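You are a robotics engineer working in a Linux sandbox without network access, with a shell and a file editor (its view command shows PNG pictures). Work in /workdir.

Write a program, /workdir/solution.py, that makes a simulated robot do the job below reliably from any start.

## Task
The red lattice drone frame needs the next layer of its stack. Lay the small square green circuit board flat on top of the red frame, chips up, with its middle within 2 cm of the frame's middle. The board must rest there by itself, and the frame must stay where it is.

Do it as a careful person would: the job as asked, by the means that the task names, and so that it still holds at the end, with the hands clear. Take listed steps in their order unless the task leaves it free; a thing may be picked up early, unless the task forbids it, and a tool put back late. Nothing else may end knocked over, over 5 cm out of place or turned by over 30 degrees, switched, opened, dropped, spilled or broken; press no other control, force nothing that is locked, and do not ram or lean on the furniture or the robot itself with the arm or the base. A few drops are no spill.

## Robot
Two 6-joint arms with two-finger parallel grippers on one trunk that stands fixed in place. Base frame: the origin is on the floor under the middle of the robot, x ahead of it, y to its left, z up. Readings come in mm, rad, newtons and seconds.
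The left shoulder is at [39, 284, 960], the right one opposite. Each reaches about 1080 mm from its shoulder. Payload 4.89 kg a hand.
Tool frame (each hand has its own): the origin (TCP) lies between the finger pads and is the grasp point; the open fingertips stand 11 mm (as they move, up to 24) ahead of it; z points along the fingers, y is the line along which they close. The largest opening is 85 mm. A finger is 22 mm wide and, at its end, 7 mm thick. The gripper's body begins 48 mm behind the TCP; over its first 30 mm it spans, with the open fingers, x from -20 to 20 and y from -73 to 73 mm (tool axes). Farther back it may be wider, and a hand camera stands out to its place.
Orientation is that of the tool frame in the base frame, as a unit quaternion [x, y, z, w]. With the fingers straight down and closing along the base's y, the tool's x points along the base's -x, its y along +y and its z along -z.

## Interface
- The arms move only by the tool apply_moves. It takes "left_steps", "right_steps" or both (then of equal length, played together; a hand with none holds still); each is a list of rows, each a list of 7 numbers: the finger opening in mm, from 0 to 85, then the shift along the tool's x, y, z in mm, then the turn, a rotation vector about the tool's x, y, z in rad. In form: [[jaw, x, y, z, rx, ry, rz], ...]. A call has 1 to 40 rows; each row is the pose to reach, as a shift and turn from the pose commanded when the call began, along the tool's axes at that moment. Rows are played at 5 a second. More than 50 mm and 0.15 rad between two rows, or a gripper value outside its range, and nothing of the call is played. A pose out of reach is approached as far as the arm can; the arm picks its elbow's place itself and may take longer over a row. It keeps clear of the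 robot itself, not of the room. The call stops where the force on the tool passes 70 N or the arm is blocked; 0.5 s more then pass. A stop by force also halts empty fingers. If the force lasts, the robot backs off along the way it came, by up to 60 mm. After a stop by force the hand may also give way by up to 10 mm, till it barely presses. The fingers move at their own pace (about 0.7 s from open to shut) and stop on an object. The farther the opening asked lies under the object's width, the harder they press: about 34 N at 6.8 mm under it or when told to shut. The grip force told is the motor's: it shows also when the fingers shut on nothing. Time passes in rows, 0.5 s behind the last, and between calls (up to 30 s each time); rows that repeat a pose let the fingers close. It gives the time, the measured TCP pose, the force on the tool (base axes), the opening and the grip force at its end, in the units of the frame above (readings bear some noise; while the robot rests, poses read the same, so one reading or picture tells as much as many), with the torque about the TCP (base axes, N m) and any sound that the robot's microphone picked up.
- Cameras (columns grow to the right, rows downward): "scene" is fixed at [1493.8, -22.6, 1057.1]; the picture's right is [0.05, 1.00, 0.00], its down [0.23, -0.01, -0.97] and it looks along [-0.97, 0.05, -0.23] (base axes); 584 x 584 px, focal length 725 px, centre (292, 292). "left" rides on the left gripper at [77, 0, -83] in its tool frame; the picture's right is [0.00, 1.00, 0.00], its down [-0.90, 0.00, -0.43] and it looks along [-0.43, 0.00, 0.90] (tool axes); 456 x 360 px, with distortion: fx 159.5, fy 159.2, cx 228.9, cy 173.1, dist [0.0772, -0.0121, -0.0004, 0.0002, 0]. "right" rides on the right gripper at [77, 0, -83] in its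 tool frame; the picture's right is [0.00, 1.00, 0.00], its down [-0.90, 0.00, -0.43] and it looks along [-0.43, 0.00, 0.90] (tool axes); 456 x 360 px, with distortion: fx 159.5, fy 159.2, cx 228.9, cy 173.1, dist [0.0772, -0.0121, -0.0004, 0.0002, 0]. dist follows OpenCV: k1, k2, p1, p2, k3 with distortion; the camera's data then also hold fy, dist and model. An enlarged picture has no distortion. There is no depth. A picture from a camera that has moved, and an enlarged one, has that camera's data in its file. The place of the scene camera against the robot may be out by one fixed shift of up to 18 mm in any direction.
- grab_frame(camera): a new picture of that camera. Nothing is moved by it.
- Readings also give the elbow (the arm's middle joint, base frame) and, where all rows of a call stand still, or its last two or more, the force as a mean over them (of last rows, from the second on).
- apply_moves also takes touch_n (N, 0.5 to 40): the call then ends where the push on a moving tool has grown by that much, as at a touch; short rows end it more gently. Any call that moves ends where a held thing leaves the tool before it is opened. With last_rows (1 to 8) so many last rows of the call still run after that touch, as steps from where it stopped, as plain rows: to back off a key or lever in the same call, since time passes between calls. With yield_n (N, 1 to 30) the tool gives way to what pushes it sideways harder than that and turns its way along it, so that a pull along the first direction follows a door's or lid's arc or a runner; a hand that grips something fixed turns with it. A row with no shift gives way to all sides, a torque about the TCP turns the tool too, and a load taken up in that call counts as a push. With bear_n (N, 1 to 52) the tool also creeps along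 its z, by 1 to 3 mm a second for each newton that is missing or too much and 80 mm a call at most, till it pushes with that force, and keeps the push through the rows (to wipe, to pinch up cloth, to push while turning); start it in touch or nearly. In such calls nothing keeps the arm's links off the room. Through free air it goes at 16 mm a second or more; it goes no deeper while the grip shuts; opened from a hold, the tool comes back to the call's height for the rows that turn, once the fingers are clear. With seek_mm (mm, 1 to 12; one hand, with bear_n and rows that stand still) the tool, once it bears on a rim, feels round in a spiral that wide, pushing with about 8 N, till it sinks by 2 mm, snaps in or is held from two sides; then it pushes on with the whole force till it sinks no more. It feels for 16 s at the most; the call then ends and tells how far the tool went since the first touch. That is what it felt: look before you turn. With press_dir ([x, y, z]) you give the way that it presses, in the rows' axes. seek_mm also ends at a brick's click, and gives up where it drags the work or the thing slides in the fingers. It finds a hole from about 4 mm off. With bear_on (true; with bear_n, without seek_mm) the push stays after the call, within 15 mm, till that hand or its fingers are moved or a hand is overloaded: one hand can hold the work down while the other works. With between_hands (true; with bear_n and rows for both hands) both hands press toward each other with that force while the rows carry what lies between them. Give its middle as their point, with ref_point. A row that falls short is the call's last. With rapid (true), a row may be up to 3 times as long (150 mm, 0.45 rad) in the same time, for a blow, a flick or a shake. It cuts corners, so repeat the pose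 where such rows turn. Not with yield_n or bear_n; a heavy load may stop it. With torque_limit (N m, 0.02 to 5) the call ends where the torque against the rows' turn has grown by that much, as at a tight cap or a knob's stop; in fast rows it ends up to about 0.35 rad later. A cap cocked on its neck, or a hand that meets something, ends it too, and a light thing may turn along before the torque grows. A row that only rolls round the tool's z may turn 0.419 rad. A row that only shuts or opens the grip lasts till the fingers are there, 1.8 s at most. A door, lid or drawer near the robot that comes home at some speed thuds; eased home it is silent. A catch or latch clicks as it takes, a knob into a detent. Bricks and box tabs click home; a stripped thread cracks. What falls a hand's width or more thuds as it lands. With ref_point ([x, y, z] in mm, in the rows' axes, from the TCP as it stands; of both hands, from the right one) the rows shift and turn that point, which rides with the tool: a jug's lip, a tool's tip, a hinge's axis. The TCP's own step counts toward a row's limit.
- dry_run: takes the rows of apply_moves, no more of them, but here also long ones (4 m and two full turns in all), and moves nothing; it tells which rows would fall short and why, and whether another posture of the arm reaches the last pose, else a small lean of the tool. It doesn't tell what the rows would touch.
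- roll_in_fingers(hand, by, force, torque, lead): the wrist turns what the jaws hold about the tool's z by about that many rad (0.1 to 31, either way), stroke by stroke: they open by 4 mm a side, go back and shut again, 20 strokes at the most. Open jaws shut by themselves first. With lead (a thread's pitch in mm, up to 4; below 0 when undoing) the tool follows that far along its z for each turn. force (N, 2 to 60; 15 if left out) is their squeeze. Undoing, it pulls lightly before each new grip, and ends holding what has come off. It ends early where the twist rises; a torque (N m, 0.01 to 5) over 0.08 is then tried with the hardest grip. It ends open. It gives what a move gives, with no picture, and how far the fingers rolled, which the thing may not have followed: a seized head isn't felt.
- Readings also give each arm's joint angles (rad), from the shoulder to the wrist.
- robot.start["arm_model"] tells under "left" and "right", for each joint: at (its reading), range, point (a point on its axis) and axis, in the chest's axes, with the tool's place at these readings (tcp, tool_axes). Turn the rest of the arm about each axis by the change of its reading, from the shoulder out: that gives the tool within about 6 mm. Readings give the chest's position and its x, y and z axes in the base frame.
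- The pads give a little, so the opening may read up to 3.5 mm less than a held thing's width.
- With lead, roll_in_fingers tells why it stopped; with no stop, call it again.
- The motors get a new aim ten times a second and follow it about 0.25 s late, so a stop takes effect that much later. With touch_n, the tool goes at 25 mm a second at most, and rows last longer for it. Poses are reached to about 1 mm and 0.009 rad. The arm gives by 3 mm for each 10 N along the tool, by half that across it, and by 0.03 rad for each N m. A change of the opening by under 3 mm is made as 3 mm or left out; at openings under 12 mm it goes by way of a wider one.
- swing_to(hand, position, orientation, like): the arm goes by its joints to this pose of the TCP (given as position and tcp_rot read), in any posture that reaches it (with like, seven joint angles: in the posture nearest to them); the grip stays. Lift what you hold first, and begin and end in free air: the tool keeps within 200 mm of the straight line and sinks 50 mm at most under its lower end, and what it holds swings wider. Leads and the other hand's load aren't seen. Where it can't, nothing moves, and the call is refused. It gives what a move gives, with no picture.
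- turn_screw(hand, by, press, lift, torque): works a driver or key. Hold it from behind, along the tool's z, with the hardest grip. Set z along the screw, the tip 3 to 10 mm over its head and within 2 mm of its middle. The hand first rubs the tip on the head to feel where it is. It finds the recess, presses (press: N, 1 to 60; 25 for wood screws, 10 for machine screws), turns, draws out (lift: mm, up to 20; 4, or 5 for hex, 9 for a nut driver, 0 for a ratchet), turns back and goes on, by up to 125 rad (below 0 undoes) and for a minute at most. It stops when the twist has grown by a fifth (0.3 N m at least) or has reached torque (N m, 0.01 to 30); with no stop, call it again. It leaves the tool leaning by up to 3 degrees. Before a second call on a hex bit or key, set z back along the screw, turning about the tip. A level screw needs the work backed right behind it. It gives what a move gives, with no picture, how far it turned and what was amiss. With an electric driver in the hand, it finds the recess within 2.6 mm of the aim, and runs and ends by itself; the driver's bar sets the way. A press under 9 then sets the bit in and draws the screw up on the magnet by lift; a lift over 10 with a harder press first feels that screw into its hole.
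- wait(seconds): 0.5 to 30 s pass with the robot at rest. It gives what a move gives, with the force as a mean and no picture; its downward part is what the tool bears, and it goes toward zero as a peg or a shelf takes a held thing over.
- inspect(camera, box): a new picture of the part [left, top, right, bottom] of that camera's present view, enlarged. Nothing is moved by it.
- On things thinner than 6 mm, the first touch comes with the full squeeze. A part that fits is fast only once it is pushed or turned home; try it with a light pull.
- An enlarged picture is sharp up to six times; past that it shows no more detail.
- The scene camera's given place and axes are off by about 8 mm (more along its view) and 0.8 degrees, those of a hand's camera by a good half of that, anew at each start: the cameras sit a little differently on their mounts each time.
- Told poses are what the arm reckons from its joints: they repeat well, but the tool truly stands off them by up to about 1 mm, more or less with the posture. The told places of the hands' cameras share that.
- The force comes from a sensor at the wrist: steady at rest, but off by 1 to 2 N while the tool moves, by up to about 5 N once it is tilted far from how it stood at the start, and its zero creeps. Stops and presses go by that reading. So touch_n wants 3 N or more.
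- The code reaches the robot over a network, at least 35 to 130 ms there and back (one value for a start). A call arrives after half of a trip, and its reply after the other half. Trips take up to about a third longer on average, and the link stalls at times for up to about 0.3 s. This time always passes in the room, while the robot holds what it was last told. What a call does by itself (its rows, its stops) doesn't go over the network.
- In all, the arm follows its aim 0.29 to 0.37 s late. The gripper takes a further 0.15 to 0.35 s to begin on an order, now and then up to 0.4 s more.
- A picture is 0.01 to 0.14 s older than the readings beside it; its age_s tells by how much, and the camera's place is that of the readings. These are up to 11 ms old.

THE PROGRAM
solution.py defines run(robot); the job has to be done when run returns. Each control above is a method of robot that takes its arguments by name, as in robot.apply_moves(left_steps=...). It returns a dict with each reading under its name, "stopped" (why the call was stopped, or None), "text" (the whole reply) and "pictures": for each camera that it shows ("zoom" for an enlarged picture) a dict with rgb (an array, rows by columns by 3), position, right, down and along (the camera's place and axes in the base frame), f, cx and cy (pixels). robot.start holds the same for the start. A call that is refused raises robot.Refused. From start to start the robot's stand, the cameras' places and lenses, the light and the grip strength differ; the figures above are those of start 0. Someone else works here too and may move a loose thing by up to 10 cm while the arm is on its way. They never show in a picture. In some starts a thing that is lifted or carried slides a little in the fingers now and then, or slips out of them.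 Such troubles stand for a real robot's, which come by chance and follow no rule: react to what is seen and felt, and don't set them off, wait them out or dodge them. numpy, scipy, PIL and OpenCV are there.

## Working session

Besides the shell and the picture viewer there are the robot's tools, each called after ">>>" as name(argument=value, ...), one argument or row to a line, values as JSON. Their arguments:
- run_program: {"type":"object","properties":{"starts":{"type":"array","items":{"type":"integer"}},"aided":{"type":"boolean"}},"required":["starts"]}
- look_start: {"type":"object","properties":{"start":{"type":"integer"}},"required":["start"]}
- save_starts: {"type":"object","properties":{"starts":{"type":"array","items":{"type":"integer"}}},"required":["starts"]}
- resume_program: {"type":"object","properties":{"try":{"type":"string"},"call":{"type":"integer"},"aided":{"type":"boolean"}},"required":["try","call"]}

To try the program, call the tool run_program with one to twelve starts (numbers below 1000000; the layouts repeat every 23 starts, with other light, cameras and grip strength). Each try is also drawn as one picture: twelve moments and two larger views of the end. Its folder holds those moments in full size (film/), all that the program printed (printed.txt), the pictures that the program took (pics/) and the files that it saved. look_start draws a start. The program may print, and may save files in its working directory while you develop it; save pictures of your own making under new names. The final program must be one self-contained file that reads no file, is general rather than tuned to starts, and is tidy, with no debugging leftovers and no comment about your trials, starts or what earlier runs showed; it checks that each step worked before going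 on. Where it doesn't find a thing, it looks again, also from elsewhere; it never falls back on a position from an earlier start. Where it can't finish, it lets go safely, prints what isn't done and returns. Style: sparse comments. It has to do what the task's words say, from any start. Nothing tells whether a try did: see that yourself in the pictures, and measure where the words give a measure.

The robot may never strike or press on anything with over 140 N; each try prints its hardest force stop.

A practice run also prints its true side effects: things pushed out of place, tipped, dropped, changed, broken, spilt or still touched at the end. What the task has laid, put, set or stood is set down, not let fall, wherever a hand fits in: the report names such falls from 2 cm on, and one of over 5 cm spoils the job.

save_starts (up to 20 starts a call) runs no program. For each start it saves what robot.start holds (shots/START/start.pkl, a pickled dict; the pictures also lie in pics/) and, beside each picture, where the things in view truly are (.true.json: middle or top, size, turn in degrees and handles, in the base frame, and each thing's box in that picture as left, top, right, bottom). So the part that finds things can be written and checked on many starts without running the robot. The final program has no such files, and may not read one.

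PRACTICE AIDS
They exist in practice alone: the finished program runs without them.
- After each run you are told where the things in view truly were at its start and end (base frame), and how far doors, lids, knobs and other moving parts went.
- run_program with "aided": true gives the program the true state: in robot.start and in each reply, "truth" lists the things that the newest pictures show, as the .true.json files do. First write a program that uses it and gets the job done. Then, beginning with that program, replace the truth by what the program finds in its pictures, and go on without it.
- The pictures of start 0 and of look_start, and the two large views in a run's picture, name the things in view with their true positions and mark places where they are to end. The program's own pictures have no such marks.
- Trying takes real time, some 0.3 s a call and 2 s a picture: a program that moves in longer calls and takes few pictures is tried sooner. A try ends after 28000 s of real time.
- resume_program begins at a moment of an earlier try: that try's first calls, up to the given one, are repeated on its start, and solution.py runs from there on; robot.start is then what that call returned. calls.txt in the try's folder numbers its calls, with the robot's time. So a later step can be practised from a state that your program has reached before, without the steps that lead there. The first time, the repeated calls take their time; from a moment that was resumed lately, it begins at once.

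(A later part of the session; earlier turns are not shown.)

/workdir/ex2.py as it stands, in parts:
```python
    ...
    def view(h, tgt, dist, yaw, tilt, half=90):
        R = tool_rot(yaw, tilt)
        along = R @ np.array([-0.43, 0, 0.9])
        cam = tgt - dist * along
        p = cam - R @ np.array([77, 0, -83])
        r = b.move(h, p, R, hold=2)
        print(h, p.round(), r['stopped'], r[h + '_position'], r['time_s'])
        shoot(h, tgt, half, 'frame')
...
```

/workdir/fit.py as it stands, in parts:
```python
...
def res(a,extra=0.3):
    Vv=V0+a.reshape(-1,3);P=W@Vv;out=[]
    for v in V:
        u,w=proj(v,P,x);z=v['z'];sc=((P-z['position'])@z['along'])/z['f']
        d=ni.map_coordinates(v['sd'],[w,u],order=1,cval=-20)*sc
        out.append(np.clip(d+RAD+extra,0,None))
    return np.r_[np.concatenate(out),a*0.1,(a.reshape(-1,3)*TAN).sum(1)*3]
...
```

View /workdir/my/a.png

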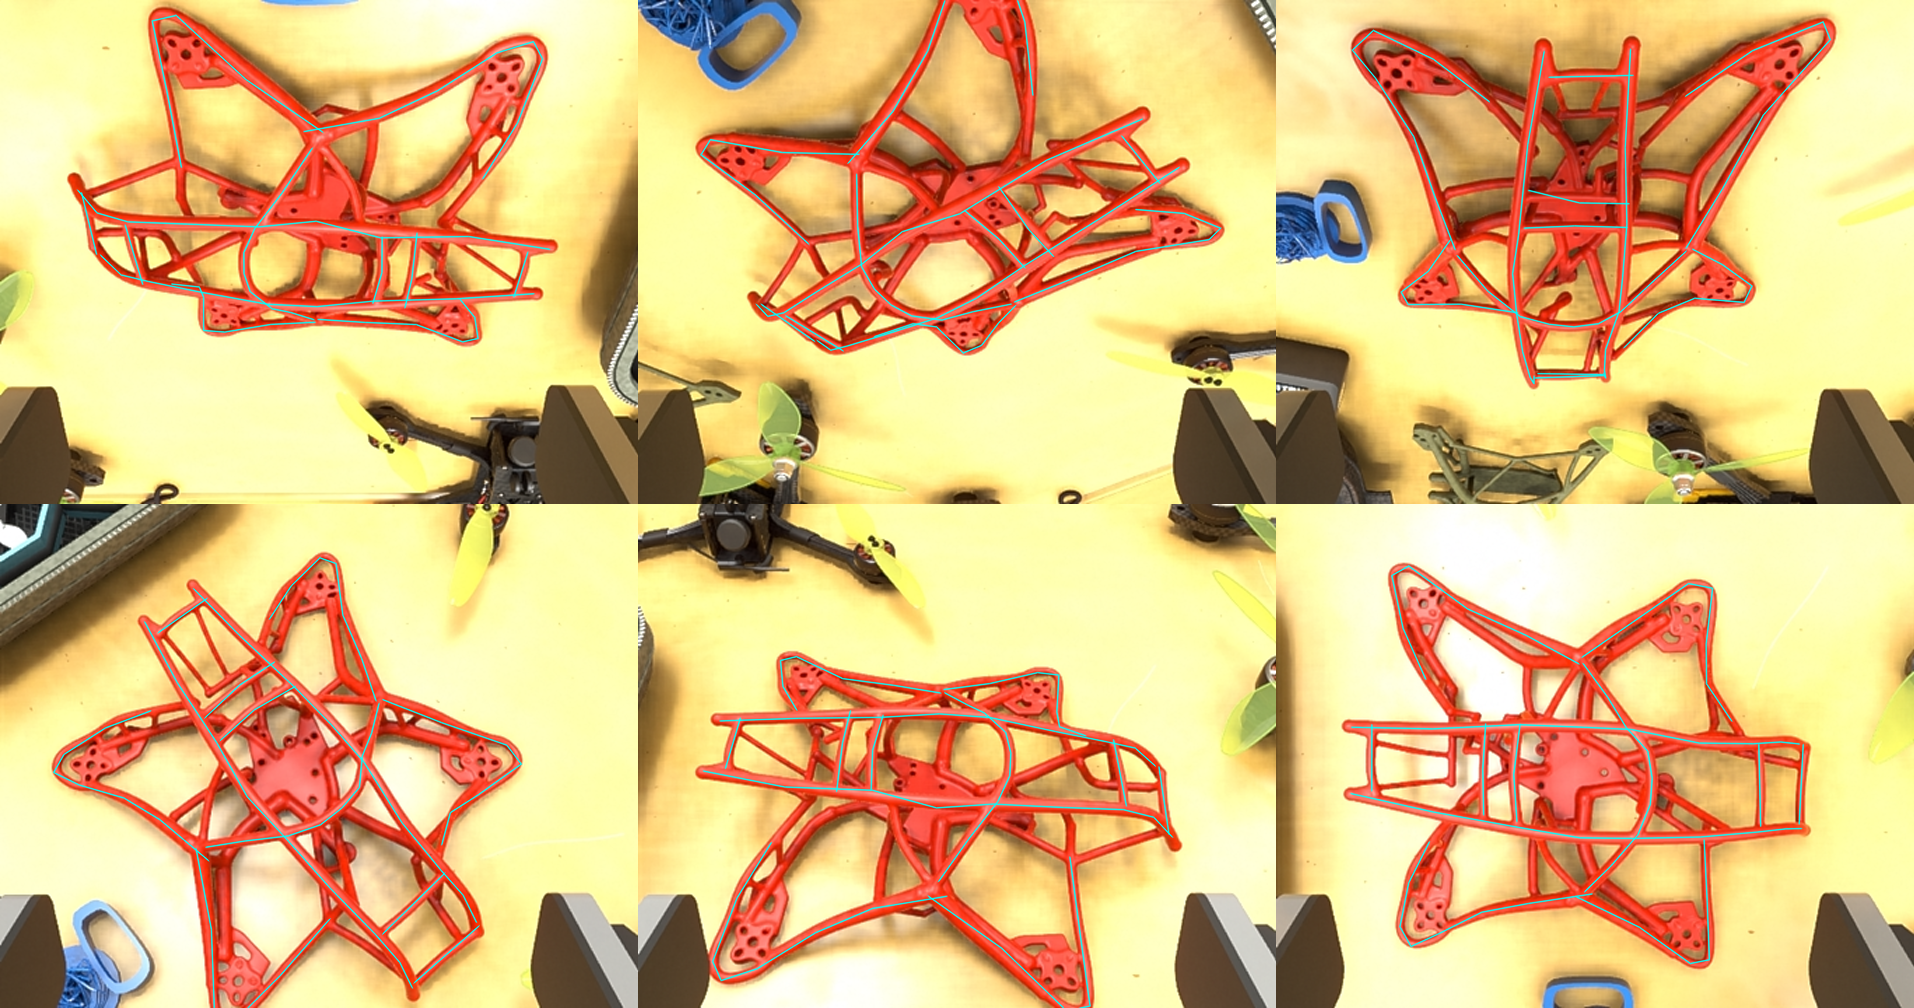

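```bash
cd /workdir; cat > t1.py <<'E'
import pickle,cv2,numpy as np,json
S=pickle.load(open('runs/004_start1/ex1.pkl','rb'))
z=S[0]['zoom']
a=cv2.resize(z['rgb'][100:260,140:320,::-1],None,fx=4,fy=4,interpolation=cv2.INTER_CUBIC)
S2=pickle.load(open('runs/005_start4/ex2.pkl','rb'))
b=cv2.resize(S2[0]['zoom']['rgb'][75:235,130:315,::-1],None,fx=4,fy=4,interpolation=cv2.INTER_CUBIC)
cv2.imwrite('my/a.png',np.hstack([a,b]))
for s in range(0,40):
    d=pickle.load(open(f'shots/{s}/start.pkl','rb'));o=[]
    for c in ('scene','right'):
        T={t['name']:t for t in json.load(open(f'shots/{s}/pics/000_{c}.true.json'))['things']}
        hsv=cv2.cvtColor(d['pictures'][c]['rgb'],cv2.COLOR_RGB2HSV)
        for n,lo,hi in (('speed controller board',40,95),('red printed frame',-10,12)):
            if 'box' not in T.get(n,{}): o.append(' '*28);continue
            l,t,r,b=T[n]['box'];p=hsv[t:b,l:r].reshape(-1,3).astype(int);p[p[:,0]>150,0]-=180
            p=p[(p[:,0]>lo)&(p[:,0]<hi)&(p[:,1]>60)]
            o.append(f'{len(p):5d} '+str(np.median(p,0).astype(int)) if len(p) else '-')
    if s%2==0: print(s,*o)
E
python3 t1.py
```

```text
0   627 [ 53 134 130]  8127 [  3 231 162]    93 [ 57 128 134]  1190 [  7 213 201]
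2    90 [ 48 138 126]  1200 [  6 217 176]                                                          
4   324 [ 62 133 128]  4888 [  4 213 182]    26 [46 96 84]  1855 [  6 218 160]
6   348 [ 56 128 111]  8583 [  4 224 159]    95 [ 56 119 123]  1423 [  7 211 196]
8   473 [ 57 115 141]  5580 [  5 210 196]   187 [ 53 100 215]   592 [  8 174 240]
10   758 [ 58 123 127]  8924 [  4 215 196]    88 [ 56 125 101]  1092 [  8 209 161]
12   316 [ 57 132 117]  8019 [  4 221 166]   140 [ 58 125 110]  1164 [  7 216 158]
14   743 [ 61 131 119]  3557 [  5 215 166]   119 [ 63 122 110]  1397 [  7 212 157]
16   539 [ 55 137 126]  5494 [  5 217 152]   100 [ 55 124 114]   622 [  7 222 166]
18   762 [ 57 127 113]  7918 [  4 219 174]    80 [ 56 124 130]   683 [  8 203 197]
20   610 [ 59 134 146]  4788 [  5 217 217]   100 [ 53 113 125]  1636 [  7 217 218]
22   655 [ 60 141 112]  4203 [  5 220 158]   147 [ 59 126 103]  1777 [  6 223 150]
24   218 [ 47 128 104]  7403 [  4 224 169]   125 [ 56 123 107]  1578 [  7 213 161]
26   488 [ 51 130 126]  9879 [  4 222 179]   119 [ 57 118 133]  1332 [  7 218 179]
28   425 [ 62 135 156]  9555 [  4 207 223]                                                          
30   788 [ 61 129 141]  3131 [  5 213 181]   124 [ 52 116 145]  1608 [  7 213 219]
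32   735 [ 56 112 123]  3465 [  5 215 159]   149 [ 56 105 132]  1797 [  7 209 208]
34   539 [ 59 143 132]  3699 [  4 224 182]   129 [ 58 109 135]  1699 [  7 213 207]
36   312 [ 61 122 121]  4481 [  5 211 188]   116 [ 57 100 140]  1840 [  7 205 210]
38   582 [ 58 126 151] 11498 [  4 216 210]   114 [ 56 125 123]  1554 [  7 214 182]
```

View /workdir/my/a.png

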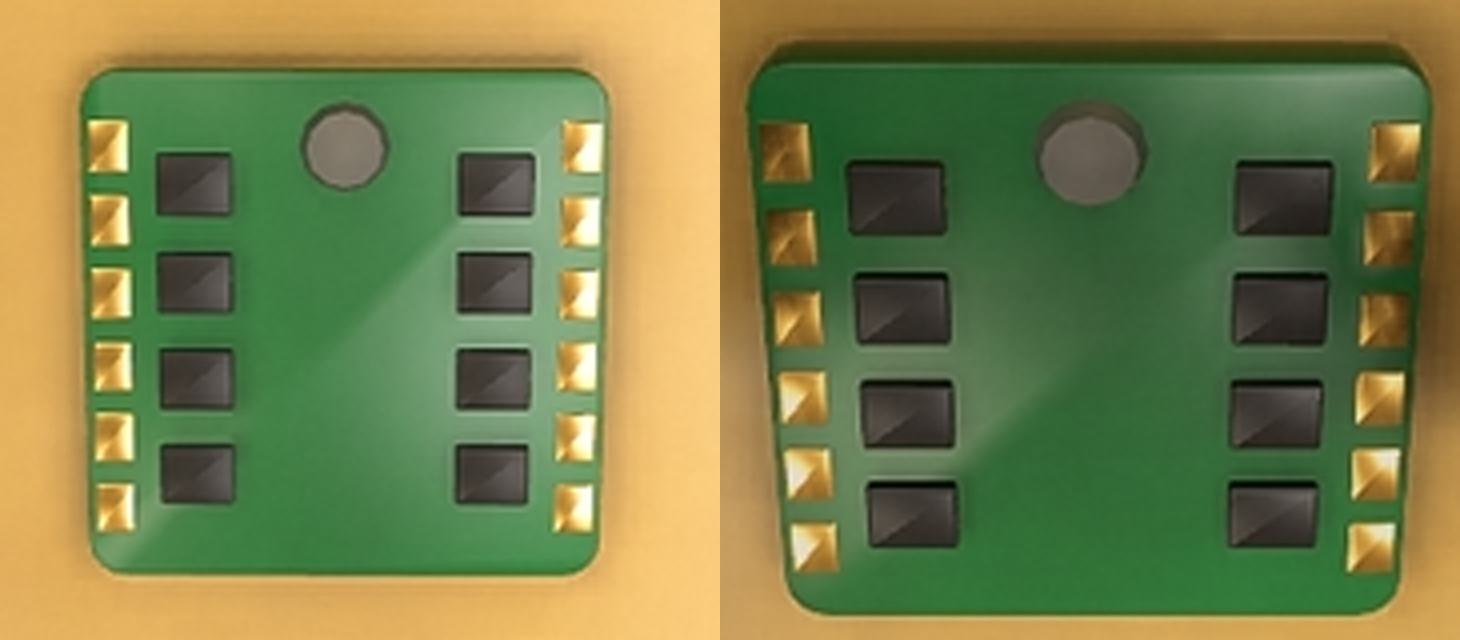

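```bash
cd /workdir; cat > vision.py <<'E'
"""Lay the green circuit board, chips up, on the top rails of the red drone frame."""
from dataclasses import dataclass

import cv2
import numpy as np
from scipy import ndimage
from scipy.optimize import least_squares
from scipy.spatial.transform import Rotation as Rot

UP = np.array([0.0, 0.0, 1.0])

# The board, in mm; its origin is the middle of its underside.
BOARD_SIDE = 42.0
BOARD_THICK = 3.0
CHIP_CENTRES = [(x, y) for x in (-12, -4, 4, 12) for y in (-12, 12)]
CHIP_HALF = (2.5, 3.0)

# Centre lines of the frame's main tubes; its origin is on the bench under its middle.
FRAME_TUBES = [
    [(-24, -78, 18), (-23, -69, 28), (-23.2, -57, 33), (-24.4, -37, 36.3), (-24.5, -14, 37.6),
     (-23.8, 4, 37.5), (-20.8, 25, 36.6), (-15.5, 55, 34), (-8.8, 84, 31.7)],
    [(7.4, -77.5, 17), (8, -67.5, 27), (7.5, -57, 32), (8, -37, 36), (12, -14, 37.6),
     (13.5, 4, 37.5), (14.4, 25, 36), (13.8, 54.5, 34), (14.3, 84, 31.2)],
    [(-45.4, 3, 24.5), (-34.6, -6.7, 33), (-23.4, -15.7, 37.5), (-13, -20, 38), (-4, -20.7, 38.4),
     (5, -19, 38), (13, -13, 37.5), (24, -6, 31.5), (37, 2.8, 23.5)],
    [(-19, 25.5, 36.4), (-2.4, 26.2, 36.6), (14.4, 24.6, 36)],
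    [(-21.3, -58.5, 33), (7.3, -58.4, 32.5)],
    [(-22.4, -77, 17), (7.3, -78.5, 17)],
    [(-8, 76.5, 32.3), (14.5, 76.5, 32)],
    [(-48, 5, 20), (-62, -17.6, 11.4), (-78.6, -38.2, 2.8), (-77, -45.5, 3), (-54, -44.8, 4), (-28.7, -42.5, 11.5)],
    [(-48, 5, 20), (-51.2, 24, 16.8), (-56.3, 42.8, 8.7), (-66.3, 61.3, 2.7), (-70.7, 71.5, 3),
     (-63.6, 76.5, 2), (-44.7, 70.6, 9.2), (-28, 60.5, 17.3)],
    [(38, 3.5, 23), (54.2, -16, 11), (71.2, -38.7, 1.5), (69, -48, 2), (47.3, -45.4, 2), (30.5, -43.8, 11.5)],
    [(38, 3.5, 23), (48.8, 24, 14.8), (61, 47.8, 5.7), (79, 71.7, 1.5), (75, 78, 2), (53, 72, 8.4),
     (32.5, 61.3, 16.7)],
]
TUBE_RADIUS = 2.1
FRAME_SPAN = 190.0
# Middle of the window that the rails, the arch and the crossbar enclose.
SEAT = np.array([-5.0, 3.0, 40.0])


@dataclass
class Pose:
    p: np.ndarray
    R: np.ndarray

    def __matmul__(self, other):
        return Pose(self.p + self.R @ other.p, self.R @ other.R)

    def inv(self):
        return Pose(-self.R.T @ self.p, self.R.T)

    def apply(self, points):
        return np.asarray(points, float) @ self.R.T + self.p

    def shifted(self, by):
        return Pose(self.p + by, self.R)

    @property
    def yaw(self):
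        return np.arctan2(self.R[1, 0], self.R[0, 0])

    @property
    def tilt(self):
        return np.arccos(np.clip(self.R[2, 2], -1, 1))


def about_z(angle):
    return Rot.from_euler("z", angle).as_matrix()


def wrap(angle):
    return (angle + np.pi) % (2 * np.pi) - np.pi


def flat_distance(a, b):
    return float(np.linalg.norm((np.asarray(a) - b)[:2]))


class View:
    """A picture with its camera."""

    def __init__(self, pic):
        self.rgb = np.asarray(pic["rgb"], np.uint8)
        self.origin = np.array(pic["position"], float)
        u, _, vt = np.linalg.svd(np.array([pic["right"], pic["down"], pic["along"]], float).T)
        self.axes = u @ vt
        self.f = float(pic["f"])
        self.K = np.array([[self.f, 0, pic["cx"] - 0.5], [0, pic.get("fy", self.f), pic["cy"] - 0.5], [0, 0, 1]])
        self.dist = np.array(pic.get("dist", np.zeros(5)), float)
        self.size = np.array(self.rgb.shape[1::-1])

    def depth(self, points):
        return (np.asarray(points) - self.origin) @ self.axes[:, 2]

    def project(self, points):
        q = (np.asarray(points, float) - self.origin) @ self.axes
        xy = np.clip(q[..., :2] / np.maximum(q[..., 2:], 1e-3), -2, 2)
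        r2 = (xy ** 2).sum(-1, keepdims=True)
        return xy * (1 + self.dist[0] * r2 + self.dist[1] * r2 ** 2) * np.diag(self.K)[:2] + self.K[:2, 2]

    def rays(self, pixels):
        xy = cv2.undistortPoints(np.asarray(pixels, float).reshape(-1, 1, 2), self.K, self.dist)[:, 0]
        return np.c_[xy, np.ones(len(xy))] @ self.axes.T

    def on_plane(self, pixels, z):
        d = self.rays(pixels)
        return self.origin + d * ((z - self.origin[2]) / np.minimum(d[:, 2:], -1e-3))

    def sample(self, image, points, outside=0.0):
        uv = self.project(points)
        return ndimage.map_coordinates(image, [uv[..., 1], uv[..., 0]], order=1, cval=outside)

    def channels(self):
        return cv2.GaussianBlur(self.rgb.astype(np.float32), (0, 0), 0.7).transpose(2, 0, 1)


def green_mask(view):
    r, g, b = view.channels()
    return (g - r > 0.07 * g + 2) & (g - b > 0.1 * g + 2) & (g - r > 0.42 * (g - b)) & (g - b > 0.45 * (g - r))


def red_mask(view):
    r, g, b = view.channels()
    return (r - g > 0.33 * r + 8) & (g - b < 0.33 * (r - b)) & (r > b)


def signed_distance(mask):
    inside, outside = ndimage.distance_transform_edt(mask), ndimage.distance_transform_edt(~mask)
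    return ndimage.gaussian_filter(np.where(mask, 0.5 - inside, outside - 0.5), 0.7)


def blobs(mask, least, join=3):
    """Pixel lists of the mask's connected parts, largest first."""
    closed = cv2.morphologyEx(mask.astype(np.uint8), cv2.MORPH_CLOSE, np.ones((join, join), np.uint8))
    _, labels, stats, _ = cv2.connectedComponentsWithStats(closed)
    order = [i for i in 1 + np.argsort(-stats[1:, 4])[:12] if stats[i, 4] >= least]
    return [np.argwhere(labels == i)[:, ::-1].astype(np.float32) for i in order]


def diameter(points):
    hull = cv2.convexHull(np.ascontiguousarray(points[:, :2], np.float32))[:, 0]
    return float(np.linalg.norm(hull[:, None] - hull, axis=2).max())


def rectangle(centre, half, offsets, z):
    """Points on a rectangle's sides, with their outward normals."""
    normals = np.repeat([(1, 0), (0, 1), (-1, 0), (0, -1)], len(offsets), axis=0)
    along = normals[:, ::-1] * np.tile(offsets, 4)[:, None]
    return np.c_[centre + (normals + along) * half, np.full(len(normals), z)], np.c_[normals, np.zeros(len(normals))]


RIM, RIM_NORMALS = rectangle((0, 0), BOARD_SIDE / 2, np.linspace(-0.82, 0.82, 14), BOARD_THICK)
CHIP_EDGES = np.vstack([rectangle(c, CHIP_HALF, [-0.4, 0.4], BOARD_THICK + 0.6)[0] for c in CHIP_CENTRES])
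CHIP_TOPS = np.array([(x, y, BOARD_THICK + 1.2) for x, y in CHIP_CENTRES])
FRAME_POINTS = np.vstack([np.linspace(a, b, int(np.linalg.norm(np.subtract(a, b)) / 4) + 1, endpoint=False)
                          for tube in FRAME_TUBES for a, b in zip(tube, tube[1:])])


def fit_board(view, near):
    """Pose of the board's visible face (z out of it) and whether that face bears the chips, or None."""
    mask = green_mask(view)
    scale = view.depth(near) / view.f
    found = blobs(mask, 0.15 * (BOARD_SIDE / scale) ** 2, join=5)
    if not found:
        return None
    field = signed_distance(mask)
    hull = cv2.convexHull(found[0])

    def pose_of(x, start):
        return Pose(start.p + x[:3], Rot.from_rotvec(x[3:] / 30).as_matrix() @ start.R)

    def misfit(pose, chips):
        eye = pose.inv().apply(view.origin)
        side_shows = ((eye - RIM) * RIM_NORMALS).sum(1) > 0
        points = RIM - np.outer(side_shows, UP) * BOARD_THICK
        points = pose.apply(np.vstack([points, CHIP_EDGES]) if chips else points)
        return view.sample(field, points, 20.0) * view.depth(pose.p) / view.f

    def refine(start, chips):
        fit = least_squares(lambda x: misfit(pose_of(x, start), chips), np.zeros(6), loss="soft_l1", f_scale=0.5,
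                            max_nfev=25)
        fit = least_squares(lambda x: misfit(pose_of(x, start), chips), fit.x, loss="cauchy", f_scale=0.3,
                            max_nfev=25)
        return np.minimum(np.abs(fit.fun), 1.0).mean(), pose_of(fit.x, start)

    starts = list(board_guesses(view, hull, near))
    turned = [s @ Pose(np.zeros(3), about_z(np.pi / 2)) for s in starts]
    error, pose = min((refine(s, True) for s in starts + turned), key=lambda fit: fit[0])
    if error < 0.45 and (view.sample(field, pose.apply(CHIP_TOPS)) > 0).sum() >= 6:
        return pose, True, error
    error, pose = min((refine(s, False) for s in starts), key=lambda fit: fit[0])
    if error < 0.35 and (view.sample(field, pose.apply(CHIP_TOPS), 1.0) < 0).sum() >= 7:
        return pose, False, error
    return None


def board_guesses(view, hull, near):
    """First guesses from the outline: lying level, and the two poses that fit its corners."""
    centre, sides, angle = cv2.minAreaRect(view.on_plane(hull, near[2])[:, :2].astype(np.float32))
    top = view.origin + (np.r_[centre, near[2]] - view.origin) * (BOARD_SIDE + 0.5) / max(np.mean(sides), 1.0)
    yield Pose(top - BOARD_THICK * UP, about_z(np.radians(angle)))
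    if len(hull) < 5:
        return
    corners = cv2.approxPolyN(hull, 4).reshape(-1, 2).astype(float)
    square = np.array([(-1, 1, 0), (1, 1, 0), (1, -1, 0), (-1, -1, 0)]) * BOARD_SIDE / 2
    if len(corners) == 4:
        _, turns, shifts, _ = cv2.solvePnPGeneric(square, corners, view.K, view.dist, flags=cv2.SOLVEPNP_IPPE)
        for turn, shift in zip(turns, shifts):
            if np.isfinite(turn).all() and np.isfinite(shift).all():
                pose = Pose(view.origin, view.axes) @ Pose(shift[:, 0], Rot.from_rotvec(turn[:, 0]).as_matrix())
                if pose.R[:, 2] @ (view.origin - pose.p) < 0:
                    pose.R = pose.R * [1, -1, -1]
                yield pose.shifted(-BOARD_THICK * pose.R[:, 2])


def board_sightings(view, bench):
    """Places on the bench where the picture shows a green patch of about the board's size."""
    for blob in blobs(green_mask(view), 8):
        place = view.on_plane(blob.mean(0), bench + BOARD_THICK)[0]
        size = diameter(view.rays(blob) @ view.axes) * view.depth(place)
        if 18 < size < 85 and np.linalg.norm(place - view.origin) < 3000:
            yield place


def frame_sightings(view):
    """Rough places of large, open red shapes, ranged by their apparent size."""
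    for blob in blobs(red_mask(view), 150):
        hull = cv2.convexHull(blob)
        if len(blob) < 0.85 * cv2.contourArea(hull):
            rays = view.rays(hull)
            depth = FRAME_SPAN / diameter(rays @ view.axes)
            yield view.origin + (rays.min(0) + rays.max(0)) / 2 * depth - 12 * UP


def fit_frame(view, near, reach, keep_height):
    """Pose of the frame within reach of near, or None. What the hand and the board hide is left out."""
    red = red_mask(view)
    r, g, b = view.channels()
    bench = (r > g - 5) & (r > 0.4 * np.percentile(r, 85)) & ((r - b > 0.3 * r) | (r > 200))
    hidden = cv2.morphologyEx((~red & ~bench).astype(np.uint8), cv2.MORPH_OPEN, np.ones((5, 5), np.uint8))
    hidden = cv2.dilate(hidden, np.ones((5, 5), np.uint8)).astype(np.float32)
    scale = view.depth(near) / view.f
    field = signed_distance(red) * scale
    rough = np.where(hidden > 0, 2.0, np.clip(field + 1, 0, 6))
    steps = np.arange(-reach, reach + 1, 4.0)
    shifts = near + np.array([(x, y, 0) for x in steps for y in steps])
    yaws = np.radians(np.arange(0, 360, 5))
    costs = np.array([view.sample(rough, shifts[:, None] + FRAME_POINTS[::3] @ about_z(a).T, 3.0).mean(1) for a in yaws])

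    def points(x):
        return FRAME_POINTS @ about_z(x[3] / 60).T + x[:3]

    def refine(x):
        for loss in ("soft_l1", "cauchy"):
            seen = view.sample(hidden, points(x), 1.0) < 0.5
            x = least_squares(lambda y: np.r_[np.maximum(view.sample(field, points(y)[seen]) + TUBE_RADIUS, 0),
                                              (y[2] - near[2]) * (0.5 if keep_height else 0.02)],
                              x, loss=loss, x_scale=1.0, max_nfev=30).x
        seen = view.sample(hidden, points(x), 1.0) < 0.5
        on_red = view.sample(field, points(x)[seen]) < -0.3
        return on_red.sum() - 3 * (~on_red).sum(), on_red.sum() / max(seen.sum(), 1), seen.mean(), x

    best = np.argsort(costs.min(1))[:6]
    _, share, seen, x = max((refine(np.r_[shifts[costs[i].argmin()], 60 * yaws[i]]) for i in best), key=lambda f: f[0])
    return (Pose(x[:3], about_z(x[3] / 60)), share, seen) if share > 0.85 and seen > 0.3 else None
E
cat > t2.py <<'E'
from vision import *
import pickle,json,time
np.set_printoptions(precision=1,suppress=True,linewidth=200)
for f in ('runs/004_start1/ex1.pkl','runs/005_start4/ex2.pkl'):
    for i,s in enumerate(pickle.load(open(f,'rb'))):
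        v=View(s['zoom']);t=time.time()
        if s['h']=='right':
            r=fit_board(v,np.array([820,-100,753.]));print('B',r and (r[0].p,np.degrees(r[0].yaw).round(1),np.degrees(r[0].tilt).round(1),r[1:]),round(time.time()-t,2))
        else:
            c=list(frame_sightings(v))[0]
            r=fit_frame(v,c,24,False);print('F',c,r and (r[0].p,np.degrees(r[0].yaw).round(1),np.round(r[1:],2)*100),round(time.time()-t,2))
for s in range(40):
    d=pickle.load(open(f'shots/{s}/start.pkl','rb'))
    T={t['name']:np.array(t['centre']) for t in json.load(open(f'shots/{s}/pics/000_scene.true.json'))['things']}
    o=[]
    for c in ('scene','left','right'):
        v=View(d['pictures'][c])
        o.append(c[0]+' F'+str([(p-T['red printed frame']+[0,0,19]).astype(int).tolist() for p in frame_sightings(v)][:2])+' B'+str([(p-T['speed controller board'])[:2].astype(int).tolist() for p in board_sightings(v,750)]))
    print(s,*o)
E
python3 t2.py
```

```text
B (array([ 820.1, -101.4,  750.8]), np.float64(-0.2), np.float64(1.2), (True, np.float64(0.2682750391506333))) 0.14
B (array([ 818.7, -101.3,  752.4]), np.float64(-0.0), np.float64(0.5), (True, np.float64(0.20803287697677664))) 0.1
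F [860.3 220.5 730.8] (array([871.2, 216.3, 741.8]), np.float64(0.6), array([100., 100.])) 0.22
F [868.5 233.3 743.3] (array([870.6, 220.8, 741.5]), np.float64(0.6), array([100.,  97.])) 0.25
F [875.6 235.8 747.1] (array([872.3, 224.2, 742.2]), np.float64(0.5), array([100., 100.])) 0.25
F [876.4 231.7 739.5] (array([877.6, 225.4, 744. ]), np.float64(0.6), array([100.,  99.])) 0.24
F [880.6 226.8 750.5] (array([881.3, 221.8, 743.1]), np.float64(0.6), array([100., 100.])) 0.23
F [880.2 227.8 746.9] (array([880.9, 221.7, 743.6]), np.float64(0.6), array([100., 100.])) 0.24
B (array([ 820.5, -102. ,  741. ]), np.float64(-0.2), np.float64(1.5), (True, np.float64(0.2561718291269759))) 0.12
B (array([ 820.3, -101.8,  740.9]), np.float64(179.5), np.float64(1.2), (True, np.float64(0.2946909840176243))) 0.12
B (array([ 820.8, -102.4,  770.5]), np.float64(179.6), np.float64(1.2), (True, np.float64(0.2729033907836241))) 0.11
F [865.6 218.  729.3] (array([877.1, 215.7, 747.4]), np.float64(0.4), array([100., 100.])) 0.27
F [866.3 219.1 734.1] (array([876.8, 215.5, 746.5]), np.float64(0.3), array([100., 100.])) 0.26
F [868.1 220.  743.4] (array([876.4, 215.5, 746.3]), np.float64(0.3), array([100., 100.])) 0.25
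F [863.8 226.  741.5] (array([873.7, 214.7, 747.3]), np.float64(0.4), array([100.,  96.])) 0.25
F [867.7 223.8 748.2] (array([873.3, 214.8, 746.4]), np.float64(0.4), array([100.,  96.])) 0.24
F [873.9 228.6 742.5] (array([869.9, 216.5, 747.2]), np.float64(0.2), array([100., 100.])) 0.23
F [873.4 230.  748.5] (array([869.8, 217.1, 746.8]), np.float64(0.3), array([100., 100.])) 0.24
F [870.  223.5 748.8] (array([869.9, 217.7, 745.7]), np.float64(0.3), array([100., 100.])) 0.23
F [869.3 227.6 730.4] (array([869.1, 220.6, 746.2]), np.float64(0.2), array([100.,  96.])) 0.25
F [865.2 226.1 730.9] (array([870.5, 222. , 745.6]), np.float64(0.4), array([99., 99.])) 0.21
F [863.  227.8 731.3] (array([874.7, 224. , 744.4]), np.float64(0.5), array([100., 100.])) 0.22
F [864.  229.2 739. ] (array([873. , 223.9, 745. ]), np.float64(0.4), array([100., 100.])) 0.23
F [871.7 229.6 748.8] (array([872. , 223.9, 745.5]), np.float64(0.3), array([100., 100.])) 0.26
F [881.  230.  749.1] (array([871.4, 223.8, 746.8]), np.float64(0.3), array([100., 100.])) 0.23
F [881.4 229.9 748.8] (array([871.7, 223.9, 746.8]), np.float64(0.3), array([100., 100.])) 0.24
F [881.3 230.2 748.7] (array([871.6, 223.9, 746.6]), np.float64(0.3), array([ 99., 100.])) 0.22
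0 s F[[31, 0, 9]] B[[0, -11]] l F[[140, -26, -120]] B[[-6, 5]] r F[[22, 40, -32]] B[[0, 1]]
1 s F[[45, -9, 21], [-1422, 1727, -458]] B[[-3, 0], [-1750, 697]] l F[[40, -12, -60]] B[[-10, 6]] r F[[-22, 1, 8]] B[[1, 0]]
2 s F[[6, 5, -4], [-1122, 1312, 831]] B[[7, -7], [-1470, 92]] l F[[37, -14, -46]] B[[0, 4]] r F[] B[]
3 s F[[-21, -24, -34]] B[[-8, 4], [-1434, -671]] l F[[12, -7, -40], [-530, -129, -514]] B[[-8, -1]] r F[[-27, -17, 5]] B[[-8, -4]]
4 s F[[2, 22, -16]] B[[-8, 30]] l F[[27, -22, -53]] B[[0, -4]] r F[[-22, -11, -4]] B[[-5, -19]]
5 s F[[-11, 13, 10], [-1046, 1273, 813]] B[[-41, 19]] l F[[37, -9, -53]] B[[-4, 0]] r F[[169, 209, -172]] B[[-4, 3]]
6 s F[[-3, -12, -17]] B[[-4, -22]] l F[[-494, -155, -401], [25, -39, -56]] B[] r F[[6, 20, -15]] B[[5, 1]]
7 s F[[22, -5, 20]] B[[-13, 19], [-1438, 756]] l F[[16, -2, -29]] B[[5, -7]] r F[[138, 219, -156]] B[[-9, 1]]
8 s F[[-13, 5, 2]] B[[-35, -3], [-1747, 502]] l F[[66, -21, -71]] B[[1, -6]] r F[[162, 260, -216]] B[[-1, -1]]
9 s F[[37, 5, 17]] B[[-2, 13], [-1781, 912], [-1698, 34]] l F[[108, -135, -186], [157, -16, -217]] B[[7, 20]] r F[[-15, 7, 1]] B[[0, 0]]
10 s F[[-19, -10, -11]] B[[-24, -24]] l F[[32, 2, -58]] B[[0, 12]] r F[[154, 155, -147]] B[[-1, 0]]
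11 s F[[-53, -16, -16]] B[[-48, -52]] l F[[109, -29, -173]] B[[-6, 11]] r F[[-12, 21, -8]] B[[-4, 2]]
12 s F[[7, -30, -16]] B[[0, -22]] l F[[-389, 975, -444], [172, -48, -202]] B[[-7, -2]] r F[[62, 109, -56]] B[[6, 0]]
13 s F[[-18, 2, -14]] B[[-23, -15]] l F[[67, -17, -74]] B[[5, 2]] r F[[-13, 12, 0]] B[[4, 2]]
14 s F[[3, -2, -4], [-488, 149, 384]] B[[6, -2], [-1910, 1139], [-171, 1363]] l F[[37, 1, -66]] B[[5, 11]] r F[[-3, 12, -13]] B[[-1, 0]]
15 s F[[-17, 13, -19]] B[[-15, 9], [-1677, 462]] l F[[55, -22, -55]] B[[-5, -4]] r F[[345, 528, -368]] B[[-3, 2]]
16 s F[[-11, 10, -3]] B[[-15, 0]] l F[[-441, 795, -308], [47, -41, -84]] B[[11, 14]] r F[[166, 198, -172]] B[[-4, 2]]
17 s F[[30, 220, -64], [-975, 4120, -718]] B[[7, 1], [-144, 1495], [-268, 1411], [91, 569], [31, 568], [115, 566], [108, 640], [40, 738], [98, 1572], [-36, 1596]] l F[[91, -14, -118]] B[[-3, 9]] r F[[-18, 0, 0]] B[[-3, 1]]
18 s F[[23, 10, -8]] B[[23, 9], [-1477, 490]] l F[[-436, 1067, -573], [21, -5, -37]] B[[5, -3]] r F[[216, 216, -204]] B[[-1, 0]]
19 s F[[-7, 139, -31]] B[[-1, 28], [-165, 1604]] l F[[123, -33, -154]] B[[-6, 0], [-316, 733]] r F[[-17, 0, 11]] B[[10, 4]]
20 s F[[40, -26, 14], [-522, 506, 95]] B[[-9, -24], [-2003, 687]] l F[[50, -15, -58]] B[[6, -2]] r F[[-7, 0, -3]] B[[8, -1]]
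21 s F[[21, -8, 14]] B[[-26, -21]] l F[[6, -11, -27]] B[[5, 11]] r F[[213, 387, -305]] B[[-2, -1]]
22 s F[[20, -12, 13], [-347, 200, 134]] B[[-12, 5], [-1950, 947]] l F[[49, -13, -66]] B[[0, 0]] r F[[-1, 31, 3]] B[[14, 6]]
23 s F[[50, 20, 19], [-387, 438, 415]] B[[-17, 33]] l F[[144, -26, -127]] B[[-4, 9]] r F[[116, 166, -129]] B[[-3, 2]]
24 s F[[-104, -35, -37], [-1903, -206, -394]] B[[-53, -43]] l F[[119, -29, -148], [-382, 952, -415]] B[[-4, 2]] r F[[26, 32, -34]] B[[3, -5]]
25 s F[[-31, 43, 4], [-629, 82, 363]] B[[-21, 3], [0, 1431]] l F[[47, -10, -74]] B[[-7, 12]] r F[[10, 40, -26]] B[[-2, 3]]
26 s F[[-85, 0, -38], [-1858, -7, -380]] B[[-10, 5]] l F[[63, -15, -52]] B[[6, -9]] r F[[-9, 5, -3]] B[[1, 0]]
27 s F[[-1, 0, -20]] B[[2, -9]] l F[[42, -11, -60]] B[[-11, 9]] r F[[70, 167, -101]] B[[-5, 1]]
28 s F[[-5, 2, -12]] B[[-15, -3]] l F[[52, -13, -86]] B[[-6, 2]] r F[] B[]
29 s F[[37, 0, 14]] B[[-11, 2], [-2086, -101]] l F[[40, 0, -45]] B[[6, -8]] r F[[39, 54, -36]] B[[6, 0]]
30 s F[[8, 1, 0], [-539, 69, 446]] B[[7, -6], [-167, 1423]] l F[[23, -14, -39]] B[[-2, -4]] r F[[4, 23, -19]] B[[1, 0]]
31 s F[[17, 5, 16], [-227, 234, -462]] B[[-34, 8]] l F[[55, -14, -70]] B[[-3, 3]] r F[[48, 124, -60]] B[[-12, 1]]
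32 s F[[-3, 109, -12]] B[[5, 25]] l F[[72, -13, -61]] B[[12, -19]] r F[[-2, 0, -11]] B[[4, -7]]
33 s F[[-26, 9, -21]] B[[-21, -7], [-2022, 296]] l F[[20, 0, -37]] B[[1, -8]] r F[[-21, -4, 0]] B[[-5, 1]]
34 s F[[28, -3, 8], [-1060, 1358, 505]] B[[-8, 15], [-1889, 954]] l F[[119, -23, -124]] B[[-6, 10]] r F[[-18, -1, 5]] B[[0, 0]]
35 s F[[-12, -6, 5]] B[[-22, 1], [-1656, 1083], [-197, 1453], [-341, 1313]] l F[[61, -11, -79]] B[[0, 4]] r F[[122, 150, -127]] B[[1, -2]]
36 s F[[-131, -23, -91]] B[[-16, 4], [-1479, 232]] l F[[81, -15, -80]] B[[-1, -8]] r F[[-19, -11, 14]] B[[3, -2]]
37 s F[[-80, -17, -56]] B[[-15, -15], [-1954, 349]] l F[[106, -160, -170]] B[] r F[[182, 215, -169]] B[[4, 0]]
38 s F[[-40, -17, -50]] B[[11, -11], [-1677, -571]] l F[[122, -5, -102]] B[[2, 7]] r F[[-9, 8, 3]] B[[6, 3]]
39 s F[[-24, -49, -29]] B[[-3, -36]] l F[[37, -1, -59]] B[[-2, 10]] r F[[-20, 17, -4]] B[[-8, 6]]
```

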